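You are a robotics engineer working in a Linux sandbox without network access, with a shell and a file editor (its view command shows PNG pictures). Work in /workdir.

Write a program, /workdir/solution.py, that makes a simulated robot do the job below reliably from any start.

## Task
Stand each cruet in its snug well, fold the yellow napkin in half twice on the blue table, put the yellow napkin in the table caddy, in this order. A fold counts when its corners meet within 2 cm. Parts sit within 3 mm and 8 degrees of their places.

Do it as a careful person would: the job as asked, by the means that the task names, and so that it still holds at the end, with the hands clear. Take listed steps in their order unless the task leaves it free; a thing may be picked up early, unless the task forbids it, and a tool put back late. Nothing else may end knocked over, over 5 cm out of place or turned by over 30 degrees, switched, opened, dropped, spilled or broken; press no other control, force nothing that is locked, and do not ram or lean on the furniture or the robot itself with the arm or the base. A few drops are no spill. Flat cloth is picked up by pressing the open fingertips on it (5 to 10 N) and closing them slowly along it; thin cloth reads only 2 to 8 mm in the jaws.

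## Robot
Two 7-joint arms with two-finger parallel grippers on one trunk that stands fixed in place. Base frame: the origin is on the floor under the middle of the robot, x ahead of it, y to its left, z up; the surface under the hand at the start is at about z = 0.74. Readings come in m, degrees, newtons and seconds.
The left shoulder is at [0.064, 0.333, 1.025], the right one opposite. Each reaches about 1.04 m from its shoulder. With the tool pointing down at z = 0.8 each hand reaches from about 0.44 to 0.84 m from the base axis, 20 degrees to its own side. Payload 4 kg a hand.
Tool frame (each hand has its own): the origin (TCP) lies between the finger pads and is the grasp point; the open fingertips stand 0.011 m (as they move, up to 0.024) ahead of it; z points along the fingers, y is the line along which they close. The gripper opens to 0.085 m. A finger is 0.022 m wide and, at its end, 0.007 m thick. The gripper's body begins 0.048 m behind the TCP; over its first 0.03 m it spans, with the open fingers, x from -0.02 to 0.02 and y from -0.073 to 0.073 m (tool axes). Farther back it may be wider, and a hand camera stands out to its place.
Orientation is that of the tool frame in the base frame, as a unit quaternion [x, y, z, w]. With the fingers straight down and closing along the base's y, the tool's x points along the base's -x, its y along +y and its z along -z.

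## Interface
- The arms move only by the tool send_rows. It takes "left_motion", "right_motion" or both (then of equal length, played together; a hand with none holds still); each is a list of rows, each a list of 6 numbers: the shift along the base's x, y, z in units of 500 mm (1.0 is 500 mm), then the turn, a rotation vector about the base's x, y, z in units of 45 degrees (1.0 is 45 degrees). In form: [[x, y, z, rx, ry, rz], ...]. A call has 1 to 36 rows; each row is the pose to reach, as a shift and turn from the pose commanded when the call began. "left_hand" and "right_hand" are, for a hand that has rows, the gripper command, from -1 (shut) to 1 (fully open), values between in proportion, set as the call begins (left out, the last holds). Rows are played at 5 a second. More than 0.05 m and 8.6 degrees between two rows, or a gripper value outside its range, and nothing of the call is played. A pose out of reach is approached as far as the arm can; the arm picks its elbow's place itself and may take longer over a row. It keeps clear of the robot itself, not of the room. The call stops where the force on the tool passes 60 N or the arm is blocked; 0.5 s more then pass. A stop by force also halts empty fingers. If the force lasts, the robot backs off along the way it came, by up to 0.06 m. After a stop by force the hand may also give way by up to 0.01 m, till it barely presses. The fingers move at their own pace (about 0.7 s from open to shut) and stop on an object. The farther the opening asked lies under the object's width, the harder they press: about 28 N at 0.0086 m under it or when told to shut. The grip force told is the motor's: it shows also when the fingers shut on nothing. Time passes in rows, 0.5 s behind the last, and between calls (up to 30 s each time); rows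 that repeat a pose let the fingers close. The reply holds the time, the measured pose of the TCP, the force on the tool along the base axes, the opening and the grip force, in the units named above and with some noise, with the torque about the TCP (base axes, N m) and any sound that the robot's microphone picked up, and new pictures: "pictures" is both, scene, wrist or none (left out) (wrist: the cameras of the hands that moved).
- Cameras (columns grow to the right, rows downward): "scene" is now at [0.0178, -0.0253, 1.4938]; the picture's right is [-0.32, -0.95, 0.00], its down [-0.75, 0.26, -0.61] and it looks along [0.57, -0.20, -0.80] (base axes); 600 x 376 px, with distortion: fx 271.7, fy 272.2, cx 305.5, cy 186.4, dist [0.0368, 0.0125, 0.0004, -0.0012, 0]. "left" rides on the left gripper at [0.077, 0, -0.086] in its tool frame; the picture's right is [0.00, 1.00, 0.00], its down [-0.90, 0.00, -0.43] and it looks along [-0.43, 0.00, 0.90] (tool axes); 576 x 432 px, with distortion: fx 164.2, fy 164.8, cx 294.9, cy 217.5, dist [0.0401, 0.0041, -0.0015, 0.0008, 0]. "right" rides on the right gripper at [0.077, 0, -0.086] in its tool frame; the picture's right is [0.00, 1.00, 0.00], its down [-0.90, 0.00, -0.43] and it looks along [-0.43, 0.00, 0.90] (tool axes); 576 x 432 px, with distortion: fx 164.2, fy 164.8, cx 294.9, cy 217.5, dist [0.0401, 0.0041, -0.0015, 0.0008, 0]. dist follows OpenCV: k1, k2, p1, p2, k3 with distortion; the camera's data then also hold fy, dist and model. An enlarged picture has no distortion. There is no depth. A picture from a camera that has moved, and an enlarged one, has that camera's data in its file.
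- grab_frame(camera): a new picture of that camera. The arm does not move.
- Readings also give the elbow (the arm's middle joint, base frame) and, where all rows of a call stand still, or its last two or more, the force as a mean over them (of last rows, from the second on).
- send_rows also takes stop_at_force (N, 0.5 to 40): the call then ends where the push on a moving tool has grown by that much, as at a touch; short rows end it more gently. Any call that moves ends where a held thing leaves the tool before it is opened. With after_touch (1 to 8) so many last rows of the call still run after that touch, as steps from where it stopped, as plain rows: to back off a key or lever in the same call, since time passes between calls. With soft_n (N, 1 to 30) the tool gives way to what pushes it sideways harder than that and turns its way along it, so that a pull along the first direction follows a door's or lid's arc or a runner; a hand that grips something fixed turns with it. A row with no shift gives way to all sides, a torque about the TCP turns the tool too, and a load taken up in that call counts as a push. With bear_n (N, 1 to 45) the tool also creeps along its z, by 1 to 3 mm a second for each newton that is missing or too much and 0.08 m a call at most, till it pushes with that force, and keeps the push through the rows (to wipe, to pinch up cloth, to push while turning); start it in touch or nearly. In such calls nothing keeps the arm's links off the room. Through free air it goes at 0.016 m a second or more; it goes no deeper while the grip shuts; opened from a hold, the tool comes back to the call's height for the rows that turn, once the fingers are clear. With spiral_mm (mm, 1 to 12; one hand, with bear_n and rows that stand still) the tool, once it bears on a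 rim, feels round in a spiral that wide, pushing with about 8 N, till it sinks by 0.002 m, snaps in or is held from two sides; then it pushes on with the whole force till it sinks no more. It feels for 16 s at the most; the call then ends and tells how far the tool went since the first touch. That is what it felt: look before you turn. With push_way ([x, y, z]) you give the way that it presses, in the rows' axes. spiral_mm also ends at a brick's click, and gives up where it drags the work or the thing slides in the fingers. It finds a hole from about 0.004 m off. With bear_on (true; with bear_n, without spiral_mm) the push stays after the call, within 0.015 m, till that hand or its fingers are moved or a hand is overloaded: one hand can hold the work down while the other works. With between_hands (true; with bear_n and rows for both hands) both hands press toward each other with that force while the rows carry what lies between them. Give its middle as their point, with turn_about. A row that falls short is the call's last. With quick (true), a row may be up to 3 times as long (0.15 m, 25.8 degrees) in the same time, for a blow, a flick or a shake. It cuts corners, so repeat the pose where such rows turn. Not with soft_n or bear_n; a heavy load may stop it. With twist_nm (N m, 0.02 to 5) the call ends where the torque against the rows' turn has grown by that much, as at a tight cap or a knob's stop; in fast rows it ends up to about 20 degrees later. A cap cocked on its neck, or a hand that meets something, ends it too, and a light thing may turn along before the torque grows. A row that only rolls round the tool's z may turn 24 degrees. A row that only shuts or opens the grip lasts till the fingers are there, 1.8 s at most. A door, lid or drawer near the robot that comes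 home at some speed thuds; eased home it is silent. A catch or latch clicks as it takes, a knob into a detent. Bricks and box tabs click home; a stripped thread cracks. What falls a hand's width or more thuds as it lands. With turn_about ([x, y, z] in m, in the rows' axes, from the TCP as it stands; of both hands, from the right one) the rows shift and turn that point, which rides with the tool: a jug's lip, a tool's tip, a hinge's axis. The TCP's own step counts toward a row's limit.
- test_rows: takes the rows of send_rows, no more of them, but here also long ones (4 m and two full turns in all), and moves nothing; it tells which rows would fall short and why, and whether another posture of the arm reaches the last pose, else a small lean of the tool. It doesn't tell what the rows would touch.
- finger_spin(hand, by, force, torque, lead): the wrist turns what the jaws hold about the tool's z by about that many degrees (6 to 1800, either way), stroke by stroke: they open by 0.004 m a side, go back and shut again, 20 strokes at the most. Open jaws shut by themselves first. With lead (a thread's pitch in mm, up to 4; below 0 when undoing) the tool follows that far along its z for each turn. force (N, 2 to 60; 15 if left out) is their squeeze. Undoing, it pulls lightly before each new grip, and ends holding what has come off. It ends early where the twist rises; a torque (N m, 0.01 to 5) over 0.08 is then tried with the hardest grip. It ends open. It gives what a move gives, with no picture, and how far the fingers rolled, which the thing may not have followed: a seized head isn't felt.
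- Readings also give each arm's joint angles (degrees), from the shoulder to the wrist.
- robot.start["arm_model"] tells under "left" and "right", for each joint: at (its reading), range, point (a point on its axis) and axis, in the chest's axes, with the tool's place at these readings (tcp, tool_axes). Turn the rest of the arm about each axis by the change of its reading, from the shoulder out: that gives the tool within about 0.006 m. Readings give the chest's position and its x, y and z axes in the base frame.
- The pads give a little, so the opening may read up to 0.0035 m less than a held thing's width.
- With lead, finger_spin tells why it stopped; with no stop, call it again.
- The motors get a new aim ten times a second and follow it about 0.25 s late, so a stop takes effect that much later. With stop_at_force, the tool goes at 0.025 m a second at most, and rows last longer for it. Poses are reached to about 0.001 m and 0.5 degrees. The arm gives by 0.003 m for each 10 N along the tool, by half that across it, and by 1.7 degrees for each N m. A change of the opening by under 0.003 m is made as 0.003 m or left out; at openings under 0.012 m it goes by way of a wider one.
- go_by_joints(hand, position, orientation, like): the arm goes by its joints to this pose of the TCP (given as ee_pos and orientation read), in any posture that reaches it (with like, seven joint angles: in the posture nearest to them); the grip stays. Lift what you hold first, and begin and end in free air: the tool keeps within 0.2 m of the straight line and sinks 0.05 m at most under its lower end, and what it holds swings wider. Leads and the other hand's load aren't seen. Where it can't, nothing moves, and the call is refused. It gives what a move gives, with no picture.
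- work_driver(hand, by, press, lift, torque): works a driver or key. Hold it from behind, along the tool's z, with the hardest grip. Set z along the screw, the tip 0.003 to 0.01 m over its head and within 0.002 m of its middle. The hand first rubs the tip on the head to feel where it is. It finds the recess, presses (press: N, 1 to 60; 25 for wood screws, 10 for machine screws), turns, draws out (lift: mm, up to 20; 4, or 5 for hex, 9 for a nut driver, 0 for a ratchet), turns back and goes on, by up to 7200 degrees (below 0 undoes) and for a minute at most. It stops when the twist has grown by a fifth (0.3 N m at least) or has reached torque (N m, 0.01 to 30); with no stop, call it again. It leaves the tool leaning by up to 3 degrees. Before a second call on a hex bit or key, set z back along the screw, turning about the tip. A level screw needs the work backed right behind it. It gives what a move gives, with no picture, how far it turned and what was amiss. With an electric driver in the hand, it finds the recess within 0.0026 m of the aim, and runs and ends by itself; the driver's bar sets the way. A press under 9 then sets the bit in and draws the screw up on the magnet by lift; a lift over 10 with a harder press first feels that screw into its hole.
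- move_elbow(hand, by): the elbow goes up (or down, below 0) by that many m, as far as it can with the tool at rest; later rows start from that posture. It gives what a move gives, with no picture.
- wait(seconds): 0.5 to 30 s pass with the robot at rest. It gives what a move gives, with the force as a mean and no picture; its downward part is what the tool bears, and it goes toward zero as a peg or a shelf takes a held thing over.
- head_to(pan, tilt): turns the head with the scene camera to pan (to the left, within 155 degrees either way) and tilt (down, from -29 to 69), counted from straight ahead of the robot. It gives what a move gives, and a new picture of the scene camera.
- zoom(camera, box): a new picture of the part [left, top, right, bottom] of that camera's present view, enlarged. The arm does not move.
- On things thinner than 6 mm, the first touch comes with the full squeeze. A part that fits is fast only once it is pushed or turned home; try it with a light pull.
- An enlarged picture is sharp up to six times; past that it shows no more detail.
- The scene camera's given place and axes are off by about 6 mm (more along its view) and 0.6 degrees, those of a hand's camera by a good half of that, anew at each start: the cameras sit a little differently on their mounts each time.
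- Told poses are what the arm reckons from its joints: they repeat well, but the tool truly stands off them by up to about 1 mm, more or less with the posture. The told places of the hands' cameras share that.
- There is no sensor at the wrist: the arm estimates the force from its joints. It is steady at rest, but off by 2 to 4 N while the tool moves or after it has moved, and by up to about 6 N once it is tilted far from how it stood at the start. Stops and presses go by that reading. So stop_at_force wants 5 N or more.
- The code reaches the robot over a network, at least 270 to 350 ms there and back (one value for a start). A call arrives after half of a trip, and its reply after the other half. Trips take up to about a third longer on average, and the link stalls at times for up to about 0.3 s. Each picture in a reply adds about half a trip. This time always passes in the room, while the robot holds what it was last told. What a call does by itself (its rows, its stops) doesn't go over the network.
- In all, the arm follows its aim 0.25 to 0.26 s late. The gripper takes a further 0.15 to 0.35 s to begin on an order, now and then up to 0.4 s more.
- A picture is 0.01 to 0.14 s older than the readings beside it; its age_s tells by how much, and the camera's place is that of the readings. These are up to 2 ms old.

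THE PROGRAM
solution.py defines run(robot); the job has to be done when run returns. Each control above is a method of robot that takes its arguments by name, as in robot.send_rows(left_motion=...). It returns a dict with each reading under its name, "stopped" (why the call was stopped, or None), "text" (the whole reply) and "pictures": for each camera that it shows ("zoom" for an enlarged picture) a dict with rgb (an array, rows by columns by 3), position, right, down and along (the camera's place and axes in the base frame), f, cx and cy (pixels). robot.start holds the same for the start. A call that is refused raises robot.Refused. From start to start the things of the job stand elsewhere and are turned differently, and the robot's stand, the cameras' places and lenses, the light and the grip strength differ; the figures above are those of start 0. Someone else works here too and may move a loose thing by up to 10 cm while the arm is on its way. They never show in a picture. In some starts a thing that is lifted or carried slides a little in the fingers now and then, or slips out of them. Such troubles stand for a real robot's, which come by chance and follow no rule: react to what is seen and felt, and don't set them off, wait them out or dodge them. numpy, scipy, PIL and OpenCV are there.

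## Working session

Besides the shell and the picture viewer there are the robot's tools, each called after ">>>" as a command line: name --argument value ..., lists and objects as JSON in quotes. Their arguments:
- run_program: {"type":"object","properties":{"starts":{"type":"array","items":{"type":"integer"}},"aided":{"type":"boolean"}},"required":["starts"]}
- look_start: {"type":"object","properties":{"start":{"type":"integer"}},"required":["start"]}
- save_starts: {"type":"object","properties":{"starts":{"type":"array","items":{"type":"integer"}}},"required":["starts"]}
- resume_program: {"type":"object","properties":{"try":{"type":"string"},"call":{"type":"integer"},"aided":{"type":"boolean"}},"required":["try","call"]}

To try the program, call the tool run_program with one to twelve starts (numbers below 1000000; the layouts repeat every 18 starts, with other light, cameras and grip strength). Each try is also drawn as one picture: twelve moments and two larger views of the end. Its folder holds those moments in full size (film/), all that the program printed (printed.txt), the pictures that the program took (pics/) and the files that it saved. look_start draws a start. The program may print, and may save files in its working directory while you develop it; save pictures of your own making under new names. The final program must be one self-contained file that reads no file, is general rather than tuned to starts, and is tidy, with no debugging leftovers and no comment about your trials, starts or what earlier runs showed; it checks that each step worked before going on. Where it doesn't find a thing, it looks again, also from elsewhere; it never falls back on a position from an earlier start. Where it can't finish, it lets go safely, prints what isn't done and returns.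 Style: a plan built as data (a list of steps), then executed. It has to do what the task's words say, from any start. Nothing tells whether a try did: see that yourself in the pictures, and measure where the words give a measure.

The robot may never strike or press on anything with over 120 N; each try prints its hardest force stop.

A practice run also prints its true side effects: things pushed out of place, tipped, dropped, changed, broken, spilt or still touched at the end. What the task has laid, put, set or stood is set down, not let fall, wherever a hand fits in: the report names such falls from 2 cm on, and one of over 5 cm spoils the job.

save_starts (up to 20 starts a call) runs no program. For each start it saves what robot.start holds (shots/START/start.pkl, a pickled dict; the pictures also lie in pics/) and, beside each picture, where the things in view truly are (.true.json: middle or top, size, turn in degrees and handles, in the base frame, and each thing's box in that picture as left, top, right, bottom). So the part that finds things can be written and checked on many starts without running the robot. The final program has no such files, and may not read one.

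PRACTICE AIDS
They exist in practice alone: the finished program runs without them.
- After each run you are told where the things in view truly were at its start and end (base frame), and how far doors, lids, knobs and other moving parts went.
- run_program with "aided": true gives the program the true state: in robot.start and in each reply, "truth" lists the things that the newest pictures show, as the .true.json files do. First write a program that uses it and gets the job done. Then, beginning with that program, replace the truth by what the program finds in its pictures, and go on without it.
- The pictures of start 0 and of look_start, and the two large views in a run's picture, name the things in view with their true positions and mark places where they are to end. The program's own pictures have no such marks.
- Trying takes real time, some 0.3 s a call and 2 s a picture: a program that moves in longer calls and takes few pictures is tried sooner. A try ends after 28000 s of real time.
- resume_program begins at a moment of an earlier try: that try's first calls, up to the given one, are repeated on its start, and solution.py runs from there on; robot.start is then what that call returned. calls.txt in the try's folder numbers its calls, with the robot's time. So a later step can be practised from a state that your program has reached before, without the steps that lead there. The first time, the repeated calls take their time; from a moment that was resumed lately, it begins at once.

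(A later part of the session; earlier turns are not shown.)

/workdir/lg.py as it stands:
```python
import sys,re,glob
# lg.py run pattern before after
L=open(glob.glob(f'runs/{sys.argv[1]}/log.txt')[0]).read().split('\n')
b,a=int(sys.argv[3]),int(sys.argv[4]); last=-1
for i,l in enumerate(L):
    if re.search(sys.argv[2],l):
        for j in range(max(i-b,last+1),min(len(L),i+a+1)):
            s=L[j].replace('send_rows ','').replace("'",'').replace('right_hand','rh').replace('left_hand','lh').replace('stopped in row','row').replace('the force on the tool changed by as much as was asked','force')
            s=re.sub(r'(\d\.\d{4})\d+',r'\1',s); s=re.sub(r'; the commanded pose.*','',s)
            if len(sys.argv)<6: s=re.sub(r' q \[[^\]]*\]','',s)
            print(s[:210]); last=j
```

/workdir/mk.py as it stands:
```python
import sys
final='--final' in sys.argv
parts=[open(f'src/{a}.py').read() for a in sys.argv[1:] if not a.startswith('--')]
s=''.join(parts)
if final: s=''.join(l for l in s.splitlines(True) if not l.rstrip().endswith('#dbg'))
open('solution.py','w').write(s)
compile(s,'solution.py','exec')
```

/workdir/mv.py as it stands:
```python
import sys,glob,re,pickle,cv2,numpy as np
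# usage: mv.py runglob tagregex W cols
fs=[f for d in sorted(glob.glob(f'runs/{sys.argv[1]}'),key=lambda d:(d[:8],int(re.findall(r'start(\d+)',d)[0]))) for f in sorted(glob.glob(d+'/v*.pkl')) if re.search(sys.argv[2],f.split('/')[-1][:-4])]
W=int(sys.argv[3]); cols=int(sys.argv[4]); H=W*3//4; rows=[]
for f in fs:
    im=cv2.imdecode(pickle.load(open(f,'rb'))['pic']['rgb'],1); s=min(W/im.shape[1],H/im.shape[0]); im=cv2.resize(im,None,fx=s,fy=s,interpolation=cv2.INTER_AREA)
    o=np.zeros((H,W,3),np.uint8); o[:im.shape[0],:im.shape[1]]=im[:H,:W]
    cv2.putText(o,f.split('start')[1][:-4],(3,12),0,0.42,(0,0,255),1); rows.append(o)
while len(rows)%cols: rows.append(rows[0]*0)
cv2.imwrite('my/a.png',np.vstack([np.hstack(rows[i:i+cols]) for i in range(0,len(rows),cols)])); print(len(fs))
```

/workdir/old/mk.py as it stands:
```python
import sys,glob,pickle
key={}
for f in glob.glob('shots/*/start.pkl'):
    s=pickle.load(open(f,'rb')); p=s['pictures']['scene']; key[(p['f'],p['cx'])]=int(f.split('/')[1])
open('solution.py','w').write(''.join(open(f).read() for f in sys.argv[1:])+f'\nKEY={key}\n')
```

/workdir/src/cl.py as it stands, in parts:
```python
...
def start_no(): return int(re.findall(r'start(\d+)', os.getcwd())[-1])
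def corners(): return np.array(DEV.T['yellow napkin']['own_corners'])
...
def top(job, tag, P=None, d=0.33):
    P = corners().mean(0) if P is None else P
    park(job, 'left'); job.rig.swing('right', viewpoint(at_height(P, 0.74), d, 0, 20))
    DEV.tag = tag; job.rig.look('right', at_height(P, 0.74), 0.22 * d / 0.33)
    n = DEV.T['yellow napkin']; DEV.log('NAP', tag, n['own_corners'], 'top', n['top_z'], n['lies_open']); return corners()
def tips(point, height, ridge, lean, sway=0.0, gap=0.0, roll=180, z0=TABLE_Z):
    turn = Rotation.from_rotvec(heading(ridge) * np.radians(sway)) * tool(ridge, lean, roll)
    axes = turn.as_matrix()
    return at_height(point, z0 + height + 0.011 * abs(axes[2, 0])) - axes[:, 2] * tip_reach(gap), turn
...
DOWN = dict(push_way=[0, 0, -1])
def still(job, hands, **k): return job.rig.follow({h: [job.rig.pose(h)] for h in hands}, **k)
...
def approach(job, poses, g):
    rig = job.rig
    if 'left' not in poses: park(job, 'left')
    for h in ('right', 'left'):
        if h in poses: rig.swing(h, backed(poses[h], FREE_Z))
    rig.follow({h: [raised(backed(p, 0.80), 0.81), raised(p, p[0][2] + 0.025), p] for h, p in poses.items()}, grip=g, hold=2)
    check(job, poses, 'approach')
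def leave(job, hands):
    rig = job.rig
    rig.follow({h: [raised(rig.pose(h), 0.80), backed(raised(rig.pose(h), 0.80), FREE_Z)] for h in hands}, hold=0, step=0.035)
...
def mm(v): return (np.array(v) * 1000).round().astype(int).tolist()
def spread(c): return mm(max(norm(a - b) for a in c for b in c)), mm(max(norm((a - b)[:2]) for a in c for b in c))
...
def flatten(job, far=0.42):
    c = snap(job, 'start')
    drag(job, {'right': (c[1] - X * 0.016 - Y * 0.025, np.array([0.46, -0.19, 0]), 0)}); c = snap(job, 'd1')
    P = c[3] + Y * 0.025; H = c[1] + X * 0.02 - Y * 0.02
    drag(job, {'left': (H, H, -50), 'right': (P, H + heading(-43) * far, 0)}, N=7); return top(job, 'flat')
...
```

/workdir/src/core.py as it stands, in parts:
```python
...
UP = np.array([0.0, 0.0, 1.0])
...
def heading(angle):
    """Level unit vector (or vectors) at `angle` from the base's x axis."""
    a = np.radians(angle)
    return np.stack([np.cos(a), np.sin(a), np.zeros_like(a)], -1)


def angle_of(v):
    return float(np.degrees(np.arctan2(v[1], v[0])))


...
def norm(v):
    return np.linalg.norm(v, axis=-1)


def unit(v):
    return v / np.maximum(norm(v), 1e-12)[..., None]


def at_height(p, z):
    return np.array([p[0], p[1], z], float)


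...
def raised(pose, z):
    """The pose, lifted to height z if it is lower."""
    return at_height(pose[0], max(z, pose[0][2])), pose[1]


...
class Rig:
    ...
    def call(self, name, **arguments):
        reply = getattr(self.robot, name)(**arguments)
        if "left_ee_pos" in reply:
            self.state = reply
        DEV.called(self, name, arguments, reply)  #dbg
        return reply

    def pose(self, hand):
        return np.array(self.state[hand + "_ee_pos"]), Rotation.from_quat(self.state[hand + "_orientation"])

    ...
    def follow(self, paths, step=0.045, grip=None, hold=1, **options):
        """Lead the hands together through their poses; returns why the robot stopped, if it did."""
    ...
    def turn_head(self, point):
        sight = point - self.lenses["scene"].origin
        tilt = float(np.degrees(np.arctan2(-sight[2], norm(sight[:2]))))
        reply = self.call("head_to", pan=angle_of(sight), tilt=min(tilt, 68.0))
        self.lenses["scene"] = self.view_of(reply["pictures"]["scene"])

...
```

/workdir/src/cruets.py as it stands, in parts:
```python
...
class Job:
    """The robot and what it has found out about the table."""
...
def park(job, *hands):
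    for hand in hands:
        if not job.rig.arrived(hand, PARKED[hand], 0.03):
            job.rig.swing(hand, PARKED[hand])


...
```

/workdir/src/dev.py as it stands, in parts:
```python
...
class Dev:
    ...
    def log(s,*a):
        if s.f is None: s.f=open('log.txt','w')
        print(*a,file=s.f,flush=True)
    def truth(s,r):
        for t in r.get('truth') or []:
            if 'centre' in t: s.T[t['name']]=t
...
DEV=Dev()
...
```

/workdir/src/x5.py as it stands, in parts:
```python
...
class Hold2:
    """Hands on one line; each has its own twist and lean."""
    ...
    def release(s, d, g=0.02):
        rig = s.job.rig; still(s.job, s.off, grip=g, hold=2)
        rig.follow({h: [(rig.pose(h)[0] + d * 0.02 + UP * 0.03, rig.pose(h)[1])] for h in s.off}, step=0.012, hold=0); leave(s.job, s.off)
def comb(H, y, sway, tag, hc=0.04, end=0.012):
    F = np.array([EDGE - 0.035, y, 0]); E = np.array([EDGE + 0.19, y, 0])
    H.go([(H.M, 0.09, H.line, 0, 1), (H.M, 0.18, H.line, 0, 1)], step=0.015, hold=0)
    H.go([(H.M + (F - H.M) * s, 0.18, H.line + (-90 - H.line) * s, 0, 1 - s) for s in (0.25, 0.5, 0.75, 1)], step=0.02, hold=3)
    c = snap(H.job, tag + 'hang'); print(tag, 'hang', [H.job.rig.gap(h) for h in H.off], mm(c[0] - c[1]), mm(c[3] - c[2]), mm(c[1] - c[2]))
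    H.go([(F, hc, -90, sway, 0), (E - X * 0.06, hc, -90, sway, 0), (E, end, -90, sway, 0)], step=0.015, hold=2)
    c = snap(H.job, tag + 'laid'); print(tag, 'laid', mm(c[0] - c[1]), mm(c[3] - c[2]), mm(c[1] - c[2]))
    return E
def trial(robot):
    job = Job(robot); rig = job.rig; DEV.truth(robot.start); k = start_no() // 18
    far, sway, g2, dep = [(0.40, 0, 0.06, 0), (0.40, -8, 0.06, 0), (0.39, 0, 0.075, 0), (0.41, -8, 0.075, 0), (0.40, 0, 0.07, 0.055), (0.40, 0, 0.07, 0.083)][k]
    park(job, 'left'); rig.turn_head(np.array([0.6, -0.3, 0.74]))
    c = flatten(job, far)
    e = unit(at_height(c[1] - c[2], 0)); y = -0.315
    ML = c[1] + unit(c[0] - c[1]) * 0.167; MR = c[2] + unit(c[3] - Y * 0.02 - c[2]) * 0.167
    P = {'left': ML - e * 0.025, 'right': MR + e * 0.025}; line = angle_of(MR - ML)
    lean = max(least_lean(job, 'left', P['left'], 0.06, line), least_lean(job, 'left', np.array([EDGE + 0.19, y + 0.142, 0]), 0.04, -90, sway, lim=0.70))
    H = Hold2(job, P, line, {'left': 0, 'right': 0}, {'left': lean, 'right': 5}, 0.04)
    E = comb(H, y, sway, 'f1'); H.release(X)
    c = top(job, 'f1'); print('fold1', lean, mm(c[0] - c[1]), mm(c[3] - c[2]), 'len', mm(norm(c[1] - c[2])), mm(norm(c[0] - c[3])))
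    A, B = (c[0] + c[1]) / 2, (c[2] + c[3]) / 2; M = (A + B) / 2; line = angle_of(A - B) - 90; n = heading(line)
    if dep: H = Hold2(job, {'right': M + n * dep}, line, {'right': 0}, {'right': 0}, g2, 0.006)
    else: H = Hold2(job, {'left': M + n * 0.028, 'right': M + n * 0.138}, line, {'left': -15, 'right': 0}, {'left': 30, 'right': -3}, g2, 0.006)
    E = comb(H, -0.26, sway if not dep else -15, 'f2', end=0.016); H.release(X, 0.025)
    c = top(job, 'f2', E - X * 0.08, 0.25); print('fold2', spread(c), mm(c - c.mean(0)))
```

>>> run_program --starts '[0,18,36,54,72,90]' --aided true

```text
start 0: the program ran to its end; ended at 181 s after 58 calls; force stops 0; side effects: none; picture: runs/020_start0/film.png
truly, at the start (base frame, m): table caddy middle [0.61, 0.027, 0.753], turned -91.0 degrees; oil cruet middle [0.687, -0.572, 0.798], turned 10.0 degrees; vinegar cruet middle [0.732, -0.641, 0.793], turned -144.0 degrees; mustard cruet middle [0.613, -0.571, 0.776], turned 31.0 degrees; salt cruet middle [0.618, -0.639, 0.782], turned -41.0 degrees; pepper cruet middle [0.552, -0.595, 0.779], turned -15.0 degrees; herb cruet middle [0.484, -0.691, 0.77], turned -21.0 degrees; yellow napkin middle [0.66, -0.336, 0.749], its own corners [[0.79, -0.19, 0.741], [0.648, -0.19, 0.741], [0.512, -0.48, 0.741], [0.683, -0.476, 0.741]], 48% lying open; blue table top [0.813, -0.26, 0.74], turned -90.0 degrees; table caddy top [0.577, 0.028, 0.747], turned -91.0 degrees; cork tray middle [0.628, -0.61, 0.747], turned -90.0 degrees
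truly, at the end (base frame, m): table caddy middle [0.61, 0.027, 0.753], turned -91.0 degrees; oil cruet middle [0.687, -0.572, 0.798], turned 10.0 degrees; vinegar cruet middle [0.732, -0.641, 0.793], turned -144.0 degrees; mustard cruet middle [0.613, -0.571, 0.776], turned 31.0 degrees; salt cruet middle [0.618, -0.639, 0.782], turned -41.0 degrees; pepper cruet middle [0.552, -0.595, 0.779], turned -15.0 degrees; herb cruet middle [0.484, -0.691, 0.77], turned -21.0 degrees; yellow napkin middle [0.566, -0.273, 0.744], its own corners [[0.426, -0.284, 0.741], [0.508, -0.176, 0.741], [0.492, -0.184, 0.741], [0.45, -0.258, 0.742]], 32% lying open; blue table top [0.813, -0.26, 0.74], turned -90.0 degrees; table caddy top [0.577, 0.028, 0.747], turned -91.0 degrees; cork tray middle [0.628, -0.61, 0.747], turned -90.0 degrees
f1 hang [0.002, 0.002] [17, 10, -2] [1, 10, 5] [7, 330, 5]
f1 laid [-2, 7, -1] [4, 7, -1] [6, 336, 0]
fold1 20 [-2, 7, -1] [3, 6, -1] len 334 335
f2 hang [0.002, 0.0032] [56, -89, -39] [0, -74, -47] [17, 10, 6]
f2 laid [-81, -109, 0] [-42, -73, 1] [16, 9, 0]
fold2 (136, 136) [[-43, -58, 0], [39, 49, 0], [23, 41, 0], [-19, -33, 1]]

start 18: the program ran to its end; ended at 190 s after 58 calls; force stops 0; side effects: none; picture: runs/020_start18/film.png
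truly, at the start (base frame, m): table caddy middle [0.61, 0.027, 0.753], turned -91.0 degrees; oil cruet middle [0.687, -0.572, 0.798], turned 10.0 degrees; vinegar cruet middle [0.732, -0.641, 0.793], turned -144.0 degrees; mustard cruet middle [0.613, -0.571, 0.776], turned 31.0 degrees; salt cruet middle [0.618, -0.639, 0.782], turned -41.0 degrees; pepper cruet middle [0.552, -0.595, 0.779], turned -15.0 degrees; herb cruet middle [0.484, -0.691, 0.77], turned -21.0 degrees; yellow napkin middle [0.66, -0.337, 0.749], its own corners [[0.79, -0.19, 0.741], [0.648, -0.19, 0.741], [0.512, -0.48, 0.741], [0.683, -0.477, 0.741]], 48% lying open; blue table top [0.813, -0.26, 0.74], turned -90.0 degrees; table caddy top [0.577, 0.028, 0.747], turned -91.0 degrees; cork tray middle [0.628, -0.61, 0.747], turned -90.0 degrees
truly, at the end (base frame, m): table caddy middle [0.61, 0.027, 0.753], turned -91.0 degrees; oil cruet middle [0.687, -0.572, 0.798], turned 10.0 degrees; vinegar cruet middle [0.732, -0.641, 0.793], turned -144.0 degrees; mustard cruet middle [0.613, -0.571, 0.776], turned 31.0 degrees; salt cruet middle [0.618, -0.639, 0.782], turned -41.0 degrees; pepper cruet middle [0.552, -0.595, 0.779], turned -15.0 degrees; herb cruet middle [0.484, -0.691, 0.77], turned -21.0 degrees; yellow napkin middle [0.582, -0.264, 0.745], its own corners [[0.495, -0.196, 0.742], [0.5, -0.203, 0.741], [0.488, -0.19, 0.743], [0.494, -0.197, 0.742]], 27% lying open; blue table top [0.813, -0.26, 0.74], turned -90.0 degrees; table caddy top [0.577, 0.028, 0.747], turned -91.0 degrees; cork tray middle [0.628, -0.61, 0.747], turned -90.0 degrees
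f1 hang [0.0021, 0.0024] [12, 7, -3] [2, 6, 5] [-2, 331, 4]
f1 laid [-2, 5, -1] [3, 4, -1] [5, 335, 0]
fold1 32 [-3, 5, -1] [3, 3, -1] len 334 336
f2 hang [0.0027, 0.0036] [-9, 4, -7] [-1, -8, 1] [13, -7, 6]
f2 laid [-5, 7, 1] [5, -7, -1] [11, -13, -2]
fold2 (18, 18) [[1, 1, 0], [6, -7, -1], [-6, 7, 1], [0, -1, 0]]

start 36: the program ran to its end; ended at 187 s after 59 calls; force stops 0; side effects: none; picture: runs/020_start36/film.png
truly, at the start (base frame, m): table caddy middle [0.61, 0.027, 0.753], turned -91.0 degrees; oil cruet middle [0.687, -0.572, 0.798], turned 10.0 degrees; vinegar cruet middle [0.732, -0.641, 0.793], turned -144.0 degrees; mustard cruet middle [0.613, -0.571, 0.776], turned 31.0 degrees; salt cruet middle [0.618, -0.639, 0.782], turned -41.0 degrees; pepper cruet middle [0.552, -0.595, 0.779], turned -15.0 degrees; herb cruet middle [0.484, -0.691, 0.77], turned -21.0 degrees; yellow napkin middle [0.66, -0.337, 0.749], its own corners [[0.79, -0.19, 0.741], [0.648, -0.19, 0.741], [0.512, -0.48, 0.741], [0.683, -0.477, 0.741]], 48% lying open; blue table top [0.813, -0.26, 0.74], turned -90.0 degrees; table caddy top [0.577, 0.028, 0.747], turned -91.0 degrees; cork tray middle [0.628, -0.61, 0.747], turned -90.0 degrees
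truly, at the end (base frame, m): table caddy middle [0.61, 0.027, 0.753], turned -91.0 degrees; oil cruet middle [0.687, -0.572, 0.798], turned 10.0 degrees; vinegar cruet middle [0.732, -0.641, 0.793], turned -144.0 degrees; mustard cruet middle [0.613, -0.571, 0.776], turned 31.0 degrees; salt cruet middle [0.618, -0.639, 0.782], turned -41.0 degrees; pepper cruet middle [0.552, -0.595, 0.779], turned -15.0 degrees; herb cruet middle [0.484, -0.691, 0.77], turned -21.0 degrees; yellow napkin middle [0.592, -0.262, 0.747], its own corners [[0.51, -0.222, 0.741], [0.53, -0.189, 0.741], [0.484, -0.183, 0.741], [0.492, -0.205, 0.741]], 29% lying open; blue table top [0.813, -0.26, 0.74], turned -90.0 degrees; table caddy top [0.577, 0.028, 0.747], turned -91.0 degrees; cork tray middle [0.628, -0.61, 0.747], turned -90.0 degrees
f1 hang [0.0018, 0.0021] [19, 24, 14] [-1, 23, 4] [-11, 332, -1]
f1 laid [28, 23, 0] [3, 22, 0] [-13, 333, 0]
fold1 25 [30, 23, 0] [3, 22, 0] len 333 334
f2 hang [0.0028, 0.0024] [-1, -41, -36] [-6, -20, 5] [18, 22, 44]
f2 laid [-19, -34, 0] [8, -22, 0] [44, -7, 0]
fold2 (47, 47) [[6, -22, 0], [26, 11, 0], [-20, 17, 0], [-12, -5, 0]]

start 54: the program ran to its end; ended at 190 s after 59 calls; force stops 0; side effects: none; picture: runs/020_start54/film.png
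truly, at the start (base frame, m): table caddy middle [0.61, 0.027, 0.753], turned -91.0 degrees; oil cruet middle [0.687, -0.572, 0.798], turned 10.0 degrees; vinegar cruet middle [0.732, -0.641, 0.793], turned -144.0 degrees; mustard cruet middle [0.613, -0.571, 0.776], turned 31.0 degrees; salt cruet middle [0.618, -0.639, 0.782], turned -41.0 degrees; pepper cruet middle [0.552, -0.595, 0.779], turned -15.0 degrees; herb cruet middle [0.484, -0.691, 0.77], turned -21.0 degrees; yellow napkin middle [0.66, -0.337, 0.749], its own corners [[0.79, -0.19, 0.741], [0.648, -0.19, 0.741], [0.512, -0.48, 0.741], [0.683, -0.477, 0.741]], 48% lying open; blue table top [0.813, -0.26, 0.74], turned -90.0 degrees; table caddy top [0.577, 0.028, 0.747], turned -91.0 degrees; cork tray middle [0.628, -0.61, 0.747], turned -90.0 degrees
truly, at the end (base frame, m): table caddy middle [0.61, 0.027, 0.753], turned -91.0 degrees; oil cruet middle [0.687, -0.572, 0.798], turned 10.0 degrees; vinegar cruet middle [0.732, -0.641, 0.793], turned -144.0 degrees; mustard cruet middle [0.613, -0.571, 0.776], turned 31.0 degrees; salt cruet middle [0.618, -0.639, 0.782], turned -41.0 degrees; pepper cruet middle [0.552, -0.595, 0.779], turned -15.0 degrees; herb cruet middle [0.484, -0.691, 0.77], turned -21.0 degrees; yellow napkin middle [0.591, -0.243, 0.746], its own corners [[0.532, -0.148, 0.741], [0.53, -0.162, 0.741], [0.513, -0.155, 0.741], [0.516, -0.193, 0.742]], 27% lying open; blue table top [0.813, -0.26, 0.74], turned -90.0 degrees; table caddy top [0.577, 0.028, 0.747], turned -91.0 degrees; cork tray middle [0.628, -0.61, 0.747], turned -90.0 degrees
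f1 hang [0.0019, 0.0024] [9, 1, -4] [2, 2, 6] [-5, 333, 8]
f1 laid [-3, 1, -1] [5, -2, -1] [4, 334, 0]
fold1 32 [-3, 1, -1] [5, -2, -1] len 334 337
f2 hang [0.0032, 0.0027] [-5, 18, 7] [7, -16, 1] [6, 18, 7]
f2 laid [1, 15, 0] [4, -39, 1] [17, -8, 0]
fold2 (48, 48) [[9, 16, 0], [7, 2, 0], [-10, 9, 0], [-7, -29, 1]]

start 72: the program ran to its end; ended at 175 s after 58 calls; force stops 0; side effects: none; picture: runs/020_start72/film.png
truly, at the start (base frame, m): table caddy middle [0.61, 0.027, 0.753], turned -91.0 degrees; oil cruet middle [0.687, -0.572, 0.798], turned 10.0 degrees; vinegar cruet middle [0.732, -0.641, 0.793], turned -144.0 degrees; mustard cruet middle [0.613, -0.571, 0.776], turned 31.0 degrees; salt cruet middle [0.618, -0.639, 0.782], turned -41.0 degrees; pepper cruet middle [0.552, -0.595, 0.779], turned -15.0 degrees; herb cruet middle [0.484, -0.691, 0.77], turned -21.0 degrees; yellow napkin middle [0.66, -0.337, 0.749], its own corners [[0.79, -0.19, 0.741], [0.648, -0.19, 0.741], [0.512, -0.48, 0.741], [0.683, -0.477, 0.741]], 48% lying open; blue table top [0.813, -0.26, 0.74], turned -90.0 degrees; table caddy top [0.577, 0.028, 0.747], turned -91.0 degrees
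truly, at the end (base frame, m): table caddy middle [0.61, 0.027, 0.753], turned -91.0 degrees; oil cruet middle [0.687, -0.572, 0.798], turned 10.0 degrees; vinegar cruet middle [0.732, -0.641, 0.793], turned -144.0 degrees; mustard cruet middle [0.613, -0.571, 0.776], turned 31.0 degrees; salt cruet middle [0.618, -0.639, 0.782], turned -41.0 degrees; pepper cruet middle [0.552, -0.595, 0.779], turned -15.0 degrees; herb cruet middle [0.484, -0.691, 0.77], turned -21.0 degrees; yellow napkin middle [0.579, -0.273, 0.749], its own corners [[0.496, -0.19, 0.741], [0.572, -0.185, 0.743], [0.493, -0.183, 0.742], [0.503, -0.211, 0.742]], 28% lying open; blue table top [0.813, -0.26, 0.74], turned -90.0 degrees; table caddy top [0.577, 0.028, 0.747], turned -91.0 degrees; cork tray middle [0.628, -0.61, 0.747], turned -90.0 degrees
f1 hang [0.001, 0.0021] [9, 26, 50] [-1, 26, 5] [1, 333, -19]
f1 laid [40, 19, 0] [12, 22, 0] [-21, 338, 0]
fold1 26 [40, 20, 0] [11, 21, 0] len 336 334
f2 hang [0.0028] [-3, -12, -25] [4, -24, 12] [5, 3, 27]
f2 laid [-76, -5, -2] [9, -28, 0] [78, -2, 1]
fold2 (79, 79) [[-20, 2, -1], [56, 7, 1], [-23, 9, 0], [-13, -19, 0]]

start 90: the program ran to its end; ended at 179 s after 58 calls; force stops 0; side effects: none; picture: runs/020_start90/film.png
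truly, at the start (base frame, m): table caddy middle [0.61, 0.027, 0.753], turned -91.0 degrees; oil cruet middle [0.687, -0.572, 0.798], turned 10.0 degrees; vinegar cruet middle [0.732, -0.641, 0.793], turned -144.0 degrees; mustard cruet middle [0.613, -0.571, 0.776], turned 31.0 degrees; salt cruet middle [0.618, -0.639, 0.782], turned -41.0 degrees; pepper cruet middle [0.552, -0.595, 0.779], turned -15.0 degrees; herb cruet middle [0.484, -0.691, 0.77], turned -21.0 degrees; yellow napkin middle [0.66, -0.336, 0.749], its own corners [[0.79, -0.19, 0.741], [0.648, -0.19, 0.741], [0.512, -0.48, 0.741], [0.683, -0.476, 0.741]], 48% lying open; blue table top [0.813, -0.26, 0.74], turned -90.0 degrees; table caddy top [0.577, 0.028, 0.747], turned -91.0 degrees; cork tray middle [0.628, -0.61, 0.747], turned -90.0 degrees
truly, at the end (base frame, m): table caddy middle [0.61, 0.027, 0.753], turned -91.0 degrees; oil cruet middle [0.687, -0.572, 0.798], turned 10.0 degrees; vinegar cruet middle [0.732, -0.641, 0.793], turned -144.0 degrees; mustard cruet middle [0.613, -0.571, 0.776], turned 31.0 degrees; salt cruet middle [0.618, -0.639, 0.782], turned -41.0 degrees; pepper cruet middle [0.552, -0.595, 0.779], turned -15.0 degrees; herb cruet middle [0.484, -0.691, 0.77], turned -21.0 degrees; yellow napkin middle [0.579, -0.257, 0.747], its own corners [[0.475, -0.19, 0.741], [0.497, -0.207, 0.741], [0.498, -0.183, 0.743], [0.496, -0.192, 0.742]], 26% lying open; blue table top [0.813, -0.26, 0.74], turned -90.0 degrees; table caddy top [0.577, 0.028, 0.747], turned -91.0 degrees; cork tray middle [0.628, -0.61, 0.747], turned -90.0 degrees
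f1 hang [0.0022, 0.0022] [12, 5, -2] [2, 7, 5] [4, 333, 6]
f1 laid [1, 1, 0] [13, 2, 0] [5, 337, 0]
fold1 23 [2, 1, 0] [13, 2, 0] len 336 335
f2 hang [0.0025] [-12, 20, -24] [3, -9, -5] [40, -23, -2]
f2 laid [-22, 17, 0] [-3, -9, -2] [-2, -23, -3]
fold2 (28, 28) [[-17, 3, -1], [6, -14, -1], [7, 10, 1], [5, 1, 0]]
```

```bash
cd /workdir; python mv.py '020_start*' '(flat|f1|f2hang|f2laid|f2)$' 320 5
```

```text
30
```

View /workdir/my/a.png

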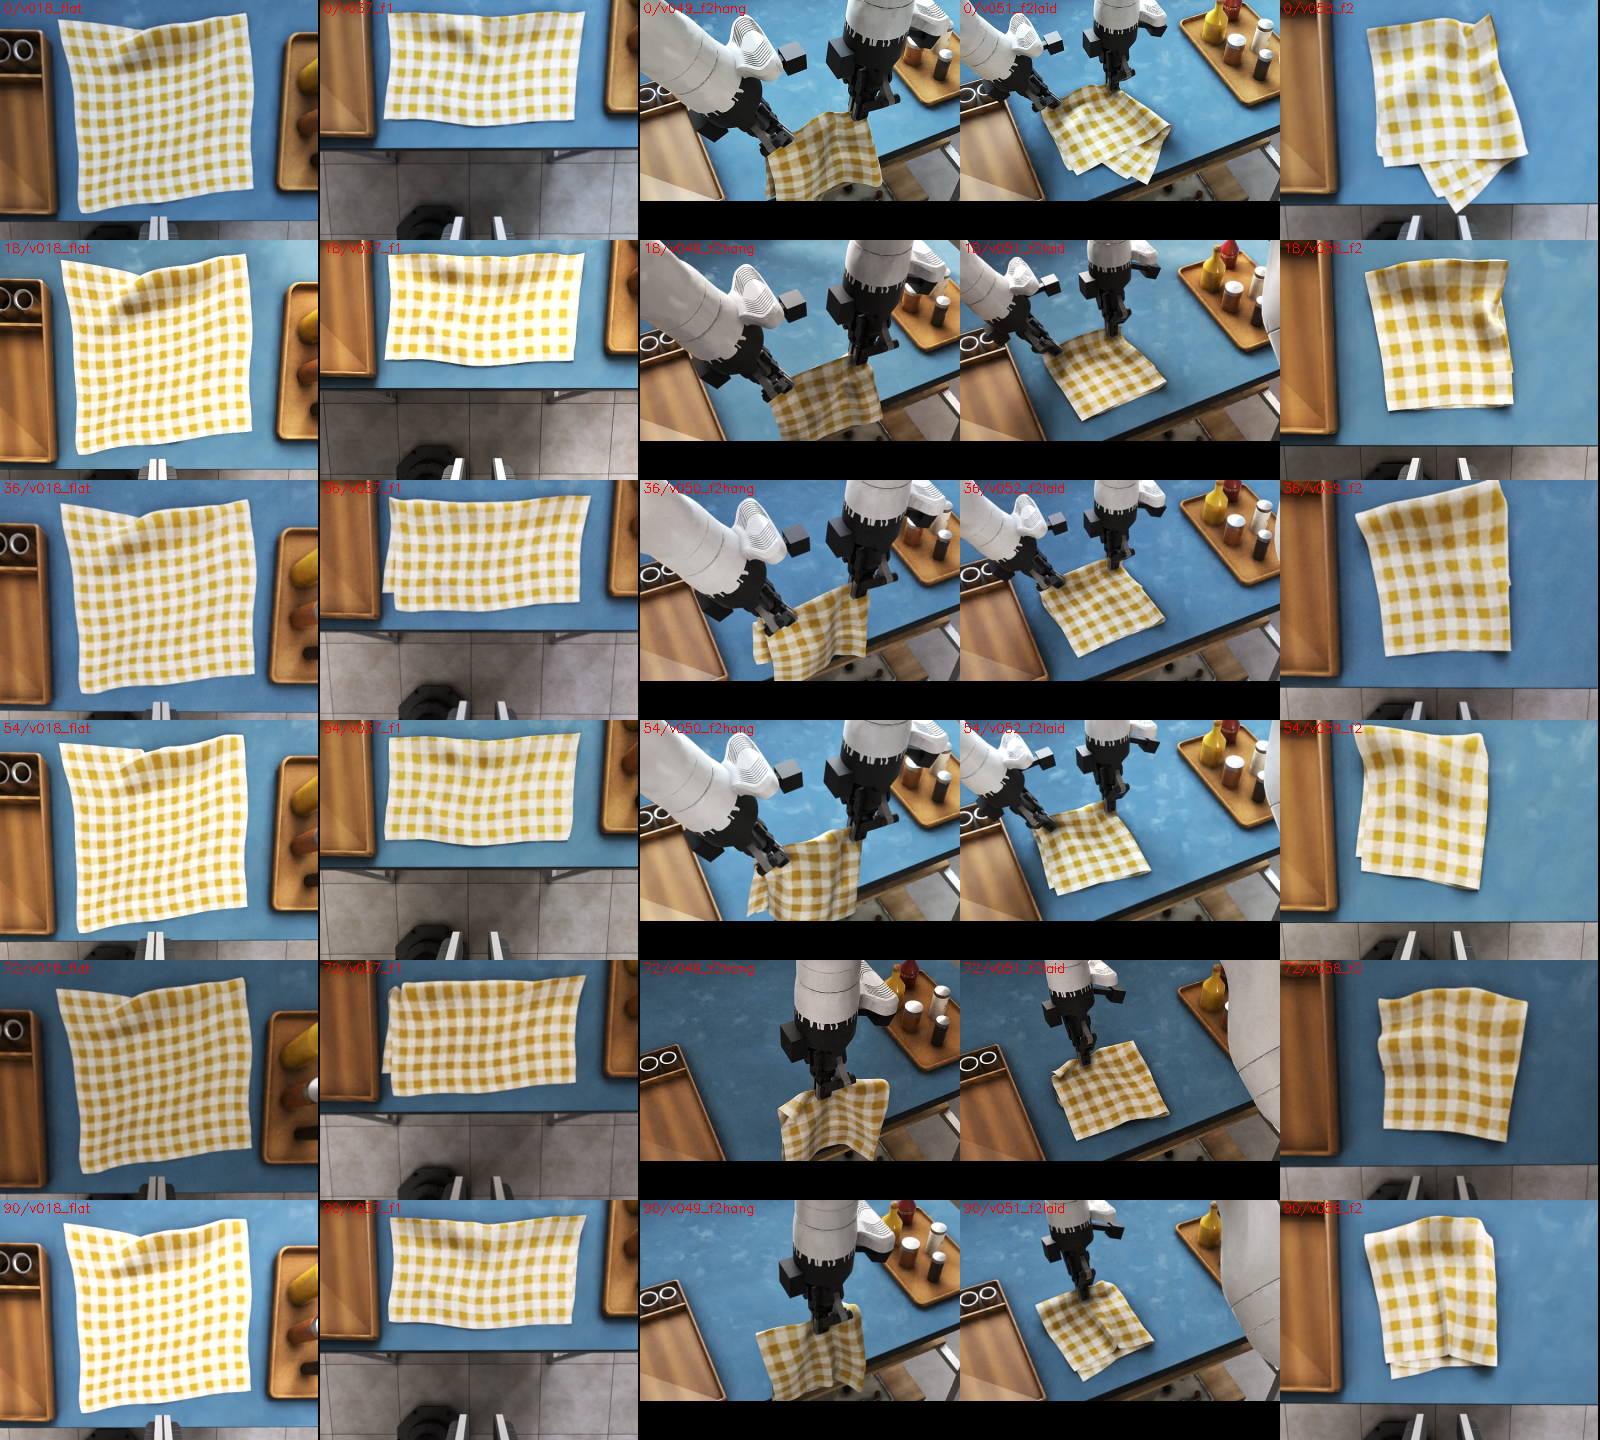

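```bash
cd /workdir; python mv.py '020_start[37]*' '(f1hang|f1laid|f1)$' 533 3; python lg.py 020_start72 GAPS 7 0 | cut -c1-200 | head -9;  python lg.py 020_start18 GAPS 7 0 | cut -c1-200 | head -9
```

```text
6
20 go_by_joints t 68.6 {hand: left} left [0.6361, -0.1072, 0.9296] F [0.9, 0.7, 0.8] gap 0.0 
21 t 71.0 {lh: -0.0588, rh: -0.0588} left [0.6475, -0.1858, 0.7684] F [1.2, 1.0, -0.3] gap 0.0399 right [0.6882, -0.4746, 0.7659] F [-1.3, 0.0, -0.2] gap 0.0399 
22 t 72.5 {bear_n: 7, push_way: [0, 0, -1]} left [0.6489, -0.1868, 0.7662] F [-0.2, 1.4, 6.5] gap 0.0399 right [0.6899, -0.4745, 0.7644] F [-1.9, 0.0, 7.3] gap 0.0399 
23 t 74.3 {bear_n: 7, push_way: [0, 0, -1], lh: -0.3725, rh: -0.3725} left [0.6484, -0.1877, 0.7673] F [-0.1, 0.5, 6.9] gap 0.0241 right [0.6909, -0.4742, 0.7659] F [-1.8, -1.4, 7.7] gap 0.0241 
24 t 80.4 {bear_n: 7, push_way: [0, 0, -1], lh: -0.6862, rh: -0.6862} left [0.6484, -0.1879, 0.7676] F [0.0, 1.5, 7.2] gap 0.0115 right [0.6901, -0.4748, 0.766] F [-3.8, -1.0, 6.9] gap 0.0112 
25 t 86.5 {bear_n: 7, push_way: [0, 0, -1], lh: -1.0, rh: -1.0} left [0.649, -0.1872, 0.7674] F [-0.7, 1.5, 7.3] gap 0.0018 right [0.6907, -0.4746, 0.766] F [-2.4, -0.6, 6.7] gap 0.0021 
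26 t 88.1 {lh: -1.0, rh: -1.0} left [0.6472, -0.1862, 0.791] F [0.4, 1.6, 1.4] gap 0.001 right [0.6887, -0.4735, 0.7908] F [-1.0, 0.3, 0.6] gap 0.0021 
GAPS [0.001, 0.0021]
40 t 130.9 {bear_n: 7, push_way: [0, 0, -1]} right [0.5478, -0.2998, 0.758] F [-2.4, -0.8, 4.3] gap 0.0703 
20 go_by_joints t 71.0 {hand: left} left [0.6232, -0.0652, 0.9301] F [-1.0, 1.2, -0.9] gap 0.0 
21 t 73.5 {lh: -0.0588, rh: -0.0588} left [0.6361, -0.166, 0.767] F [-1.2, 0.7, -1.1] gap 0.0399 right [0.6749, -0.4509, 0.7655] F [-1.0, 3.6, -1.6] gap 0.0399 
22 t 74.9 {bear_n: 7, push_way: [0, 0, -1]} left [0.6376, -0.1666, 0.7659] F [-2.1, 1.2, 7.3] gap 0.0405 right [0.6766, -0.451, 0.7643] F [-2.6, 3.4, 7.1] gap 0.0405 
23 t 77.1 {bear_n: 7, push_way: [0, 0, -1], lh: -0.3725, rh: -0.3725} left [0.6378, -0.1668, 0.767] F [-2.1, -0.2, 6.8] gap 0.0267 right [0.6774, -0.4518, 0.7656] F [-2.9, 3.4, 7.5] gap 0.0261 
24 t 79.1 {bear_n: 7, push_way: [0, 0, -1], lh: -0.6862, rh: -0.6862} left [0.6387, -0.1671, 0.7674] F [-2.7, -0.1, 6.5] gap 0.0132 right [0.6781, -0.4517, 0.7662] F [-1.9, 2.1, 5.8] gap 0.0123 
25 t 85.2 {bear_n: 7, push_way: [0, 0, -1], lh: -1.0, rh: -1.0} left [0.6394, -0.1667, 0.7674] F [-0.9, -0.9, 7.5] gap 0.0045 right [0.6784, -0.4513, 0.7661] F [-2.5, 2.5, 6.9] gap 0.0024 
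26 t 86.8 {lh: -1.0, rh: -1.0} left [0.6368, -0.1658, 0.7897] F [-1.2, -0.2, -1.9] gap 0.0021 right [0.6751, -0.451, 0.7874] F [-1.7, 2.6, -2.7] gap 0.0024 
GAPS [0.0021, 0.0024]
40 t 138.2 {lh: 0.4117, rh: 0.4117} left [0.5089, -0.3015, 0.7668] F [-1.8, -0.7, -1.2] gap 0.06 right [0.6286, -0.3045, 0.7636] F [-2.6, 1.2, -0.1] gap 0.0603 
```

View /workdir/my/a.png

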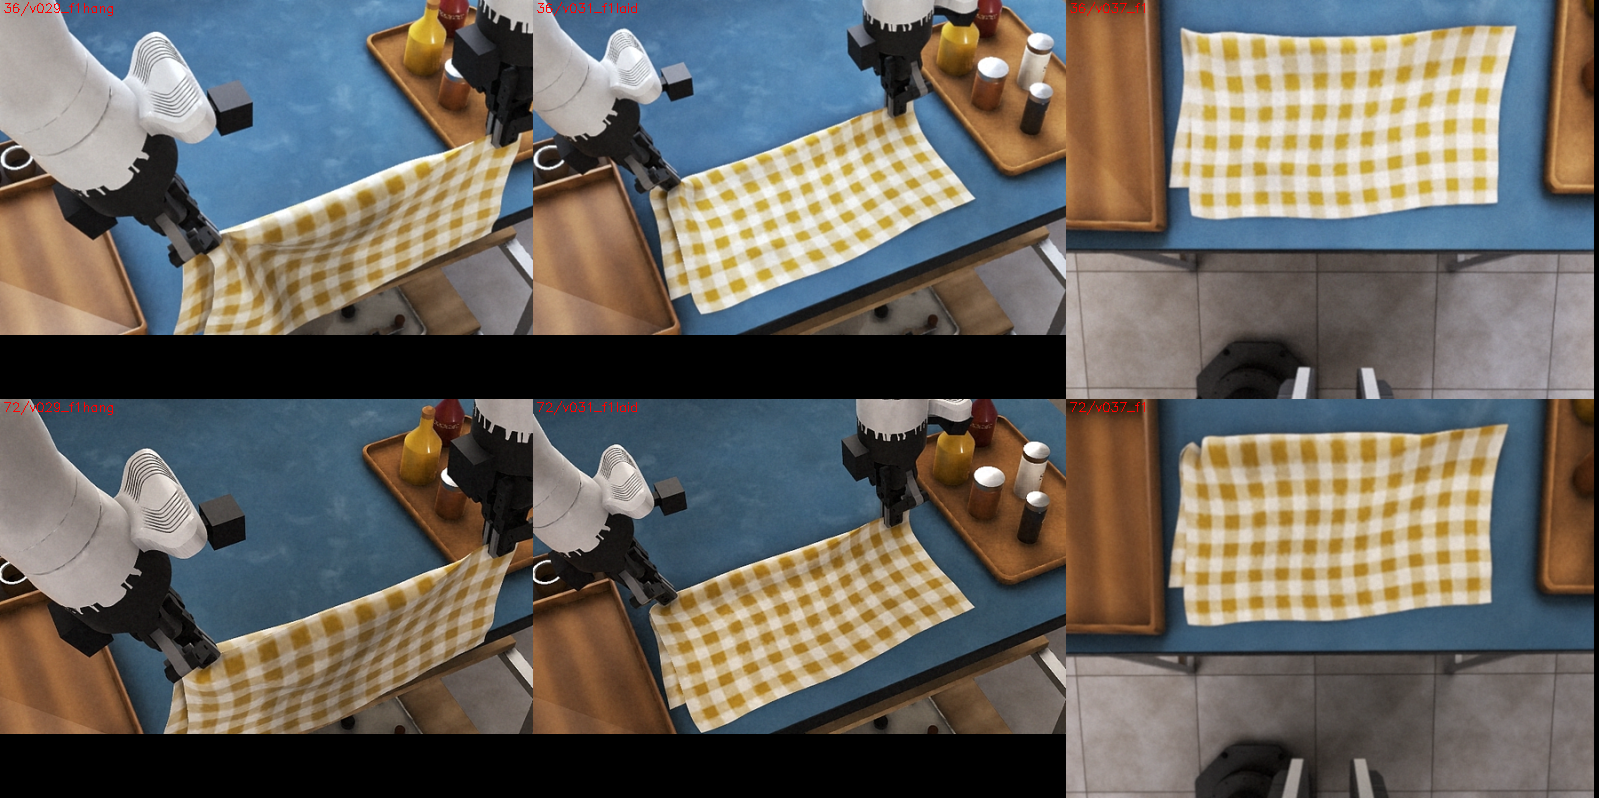

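```bash
cd /workdir; python - <<'EOF'
s=open('src/x5.py').read()
open('src/cl2.py','w').write(s[:s.index('def trial')].replace("print(tag,","DEV.log('R',tag,"))
EOF
cat > src/x6.py <<'EOF'
def peek(job):
    DEV.tag = 'peek'; job.rig.call('grab_frame', camera='scene'); return corners()
def roll_of(rig, h): return round(float(np.degrees(np.arcsin(rig.pose(h)[1].as_matrix()[2, 1]))), 2)
def moment_of(rig, h):
    y = rig.pose(h)[1].as_matrix()[:, 1]; return round(float(np.array(rig.state[h + '_moment']) @ np.cross(y, UP)), 2)
def cycle(job, poses, g, N, first):
    rig = job.rig
    if first: approach(job, poses, g)
    else: rig.follow({h: [raised(p, p[0][2] + 0.025), p] for h, p in poses.items()}, grip=g, hold=2)
    c0 = peek(job); m0 = [moment_of(rig, h) for h in poses]
    still(job, poses, bear_n=N, hold=2, **DOWN); info = [(roll_of(rig, h), round(moment_of(rig, h) - m, 2)) for h, m in zip(poses, m0)]
    gaps = np.linspace(g, 0, int(np.ceil(g / 0.015)) + 1)
    for gap in gaps[1:]: still(job, poses, bear_n=N, grip=gap, **DOWN)
    c1 = peek(job); gp = [rig.gap(h) for h in poses]
    for gap in gaps[::-1][1:]: still(job, poses, bear_n=N, grip=gap, **DOWN)
    rig.follow({h: [(rig.pose(h)[0] + UP * 0.025, rig.pose(h)[1])] for h in poses}, hold=0)
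    return c0, c1, peek(job), info, gp
def trial(robot):
    job = Job(robot); rig = job.rig; DEV.truth(robot.start); k = start_no() // 18
    park(job, 'left'); rig.turn_head(np.array([0.6, -0.3, 0.74]))
    c = flatten(job, 0.40); y = -0.315
    def sides(c, ins):
        e = unit(at_height(c[1] - c[2], 0))
        ML = c[1] + unit(c[0] - c[1]) * 0.167; MR = c[2] + unit(c[3] - Y * 0.02 - c[2]) * 0.167
        return {'left': ML - e * (ins + 0.01), 'right': MR + e * ins}, angle_of(MR - ML)
    opts = [(0.016, 7, 0.04), (0.032, 7, 0.04), (0.032, 11, 0.04), (0.032, 7, 0.055), (0.032, 11, 0.055), (0.032, 11, 0.03)]
    for i in range(4):
        ins, N, g = opts[(k + i) % 6]; P, line = sides(c, ins); n = heading(line + 90)
        poses = {'left': tips(P['left'], 0.004, line, 28, gap=g), 'right': tips(P['right'], 0.004, line, 0, gap=g)}
        c0, c1, c, info, gp = cycle(job, poses, g, N, i == 0)
        DEV.log('P1', (ins, N, g), 'L', mm([(c0 - c1)[0] @ n, (c1 - c0)[1] @ n]), 'R', mm([(c0 - c1)[3] @ n, (c1 - c0)[2] @ n]), info, mm(np.array(gp) * 10), 'left over', mm(norm(c - c0)))
    leave(job, poses); c = top(job, 'again'); P, line = sides(c, 0.032)
    H = Hold2(job, P, line, {'left': 0, 'right': 0}, {'left': 30, 'right': 0}, 0.045, N=10)
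    E = comb(H, y, -5, 'f1'); H.release(X)
    c = top(job, 'f1'); print('fold1', mm(c[0] - c[1]), mm(c[3] - c[2]))
    opts = [(0.042, 7, 0.06, 0), (0.042, 11, 0.06, 0), (0.042, 11, 0.06, -15), (0.042, 11, 0.075, 0), (0.042, 7, 0.075, 0), (0.042, 11, 0.048, 0)]
    def middle(c, ins):
        A, B = (c[0] + c[1]) / 2, (c[2] + c[3]) / 2; M = (A + B) / 2; line = angle_of(A - B) - 90; n = heading(line)
        return {'left': M + n * ins, 'right': M + n * 0.14}, line
    for i in range(4):
        ins, N, g, tw = opts[(k + i) % 6]; P, line = middle(c, ins); n = heading(line + 90)
        poses = {'left': tips(P['left'], 0.006, line + tw, 32, gap=g), 'right': tips(P['right'], 0.006, line, -5, gap=g)}
        c0, c1, c, info, gp = cycle(job, poses, g, N, i == 0)
        DEV.log('P2', (ins, N, g, tw), 'top', mm([(c0 - c1)[1] @ n, (c1 - c0)[2] @ n]), 'bot', mm([(c0 - c1)[0] @ n, (c1 - c0)[3] @ n]), info, mm(np.array(gp) * 10), 'left over', mm(norm(c - c0)))
    leave(job, poses); c = top(job, 'again2'); P, line = middle(c, 0.042); print('fold1', mm(c[0] - c[1]), mm(c[3] - c[2]))
    H = Hold2(job, P, line, {'left': -5, 'right': 0}, {'left': 32, 'right': -5}, 0.06, 0.006, N=10)
    E = comb(H, -0.26, -8, 'f2', end=0.016); H.release(X, 0.025)
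    c = top(job, 'f2', E - X * 0.08, 0.25); print('fold2', spread(c), mm(c - c.mean(0)))
EOF
python mk.py core dev sight cruets cl cl2 x6
```

```text
(no output)
```

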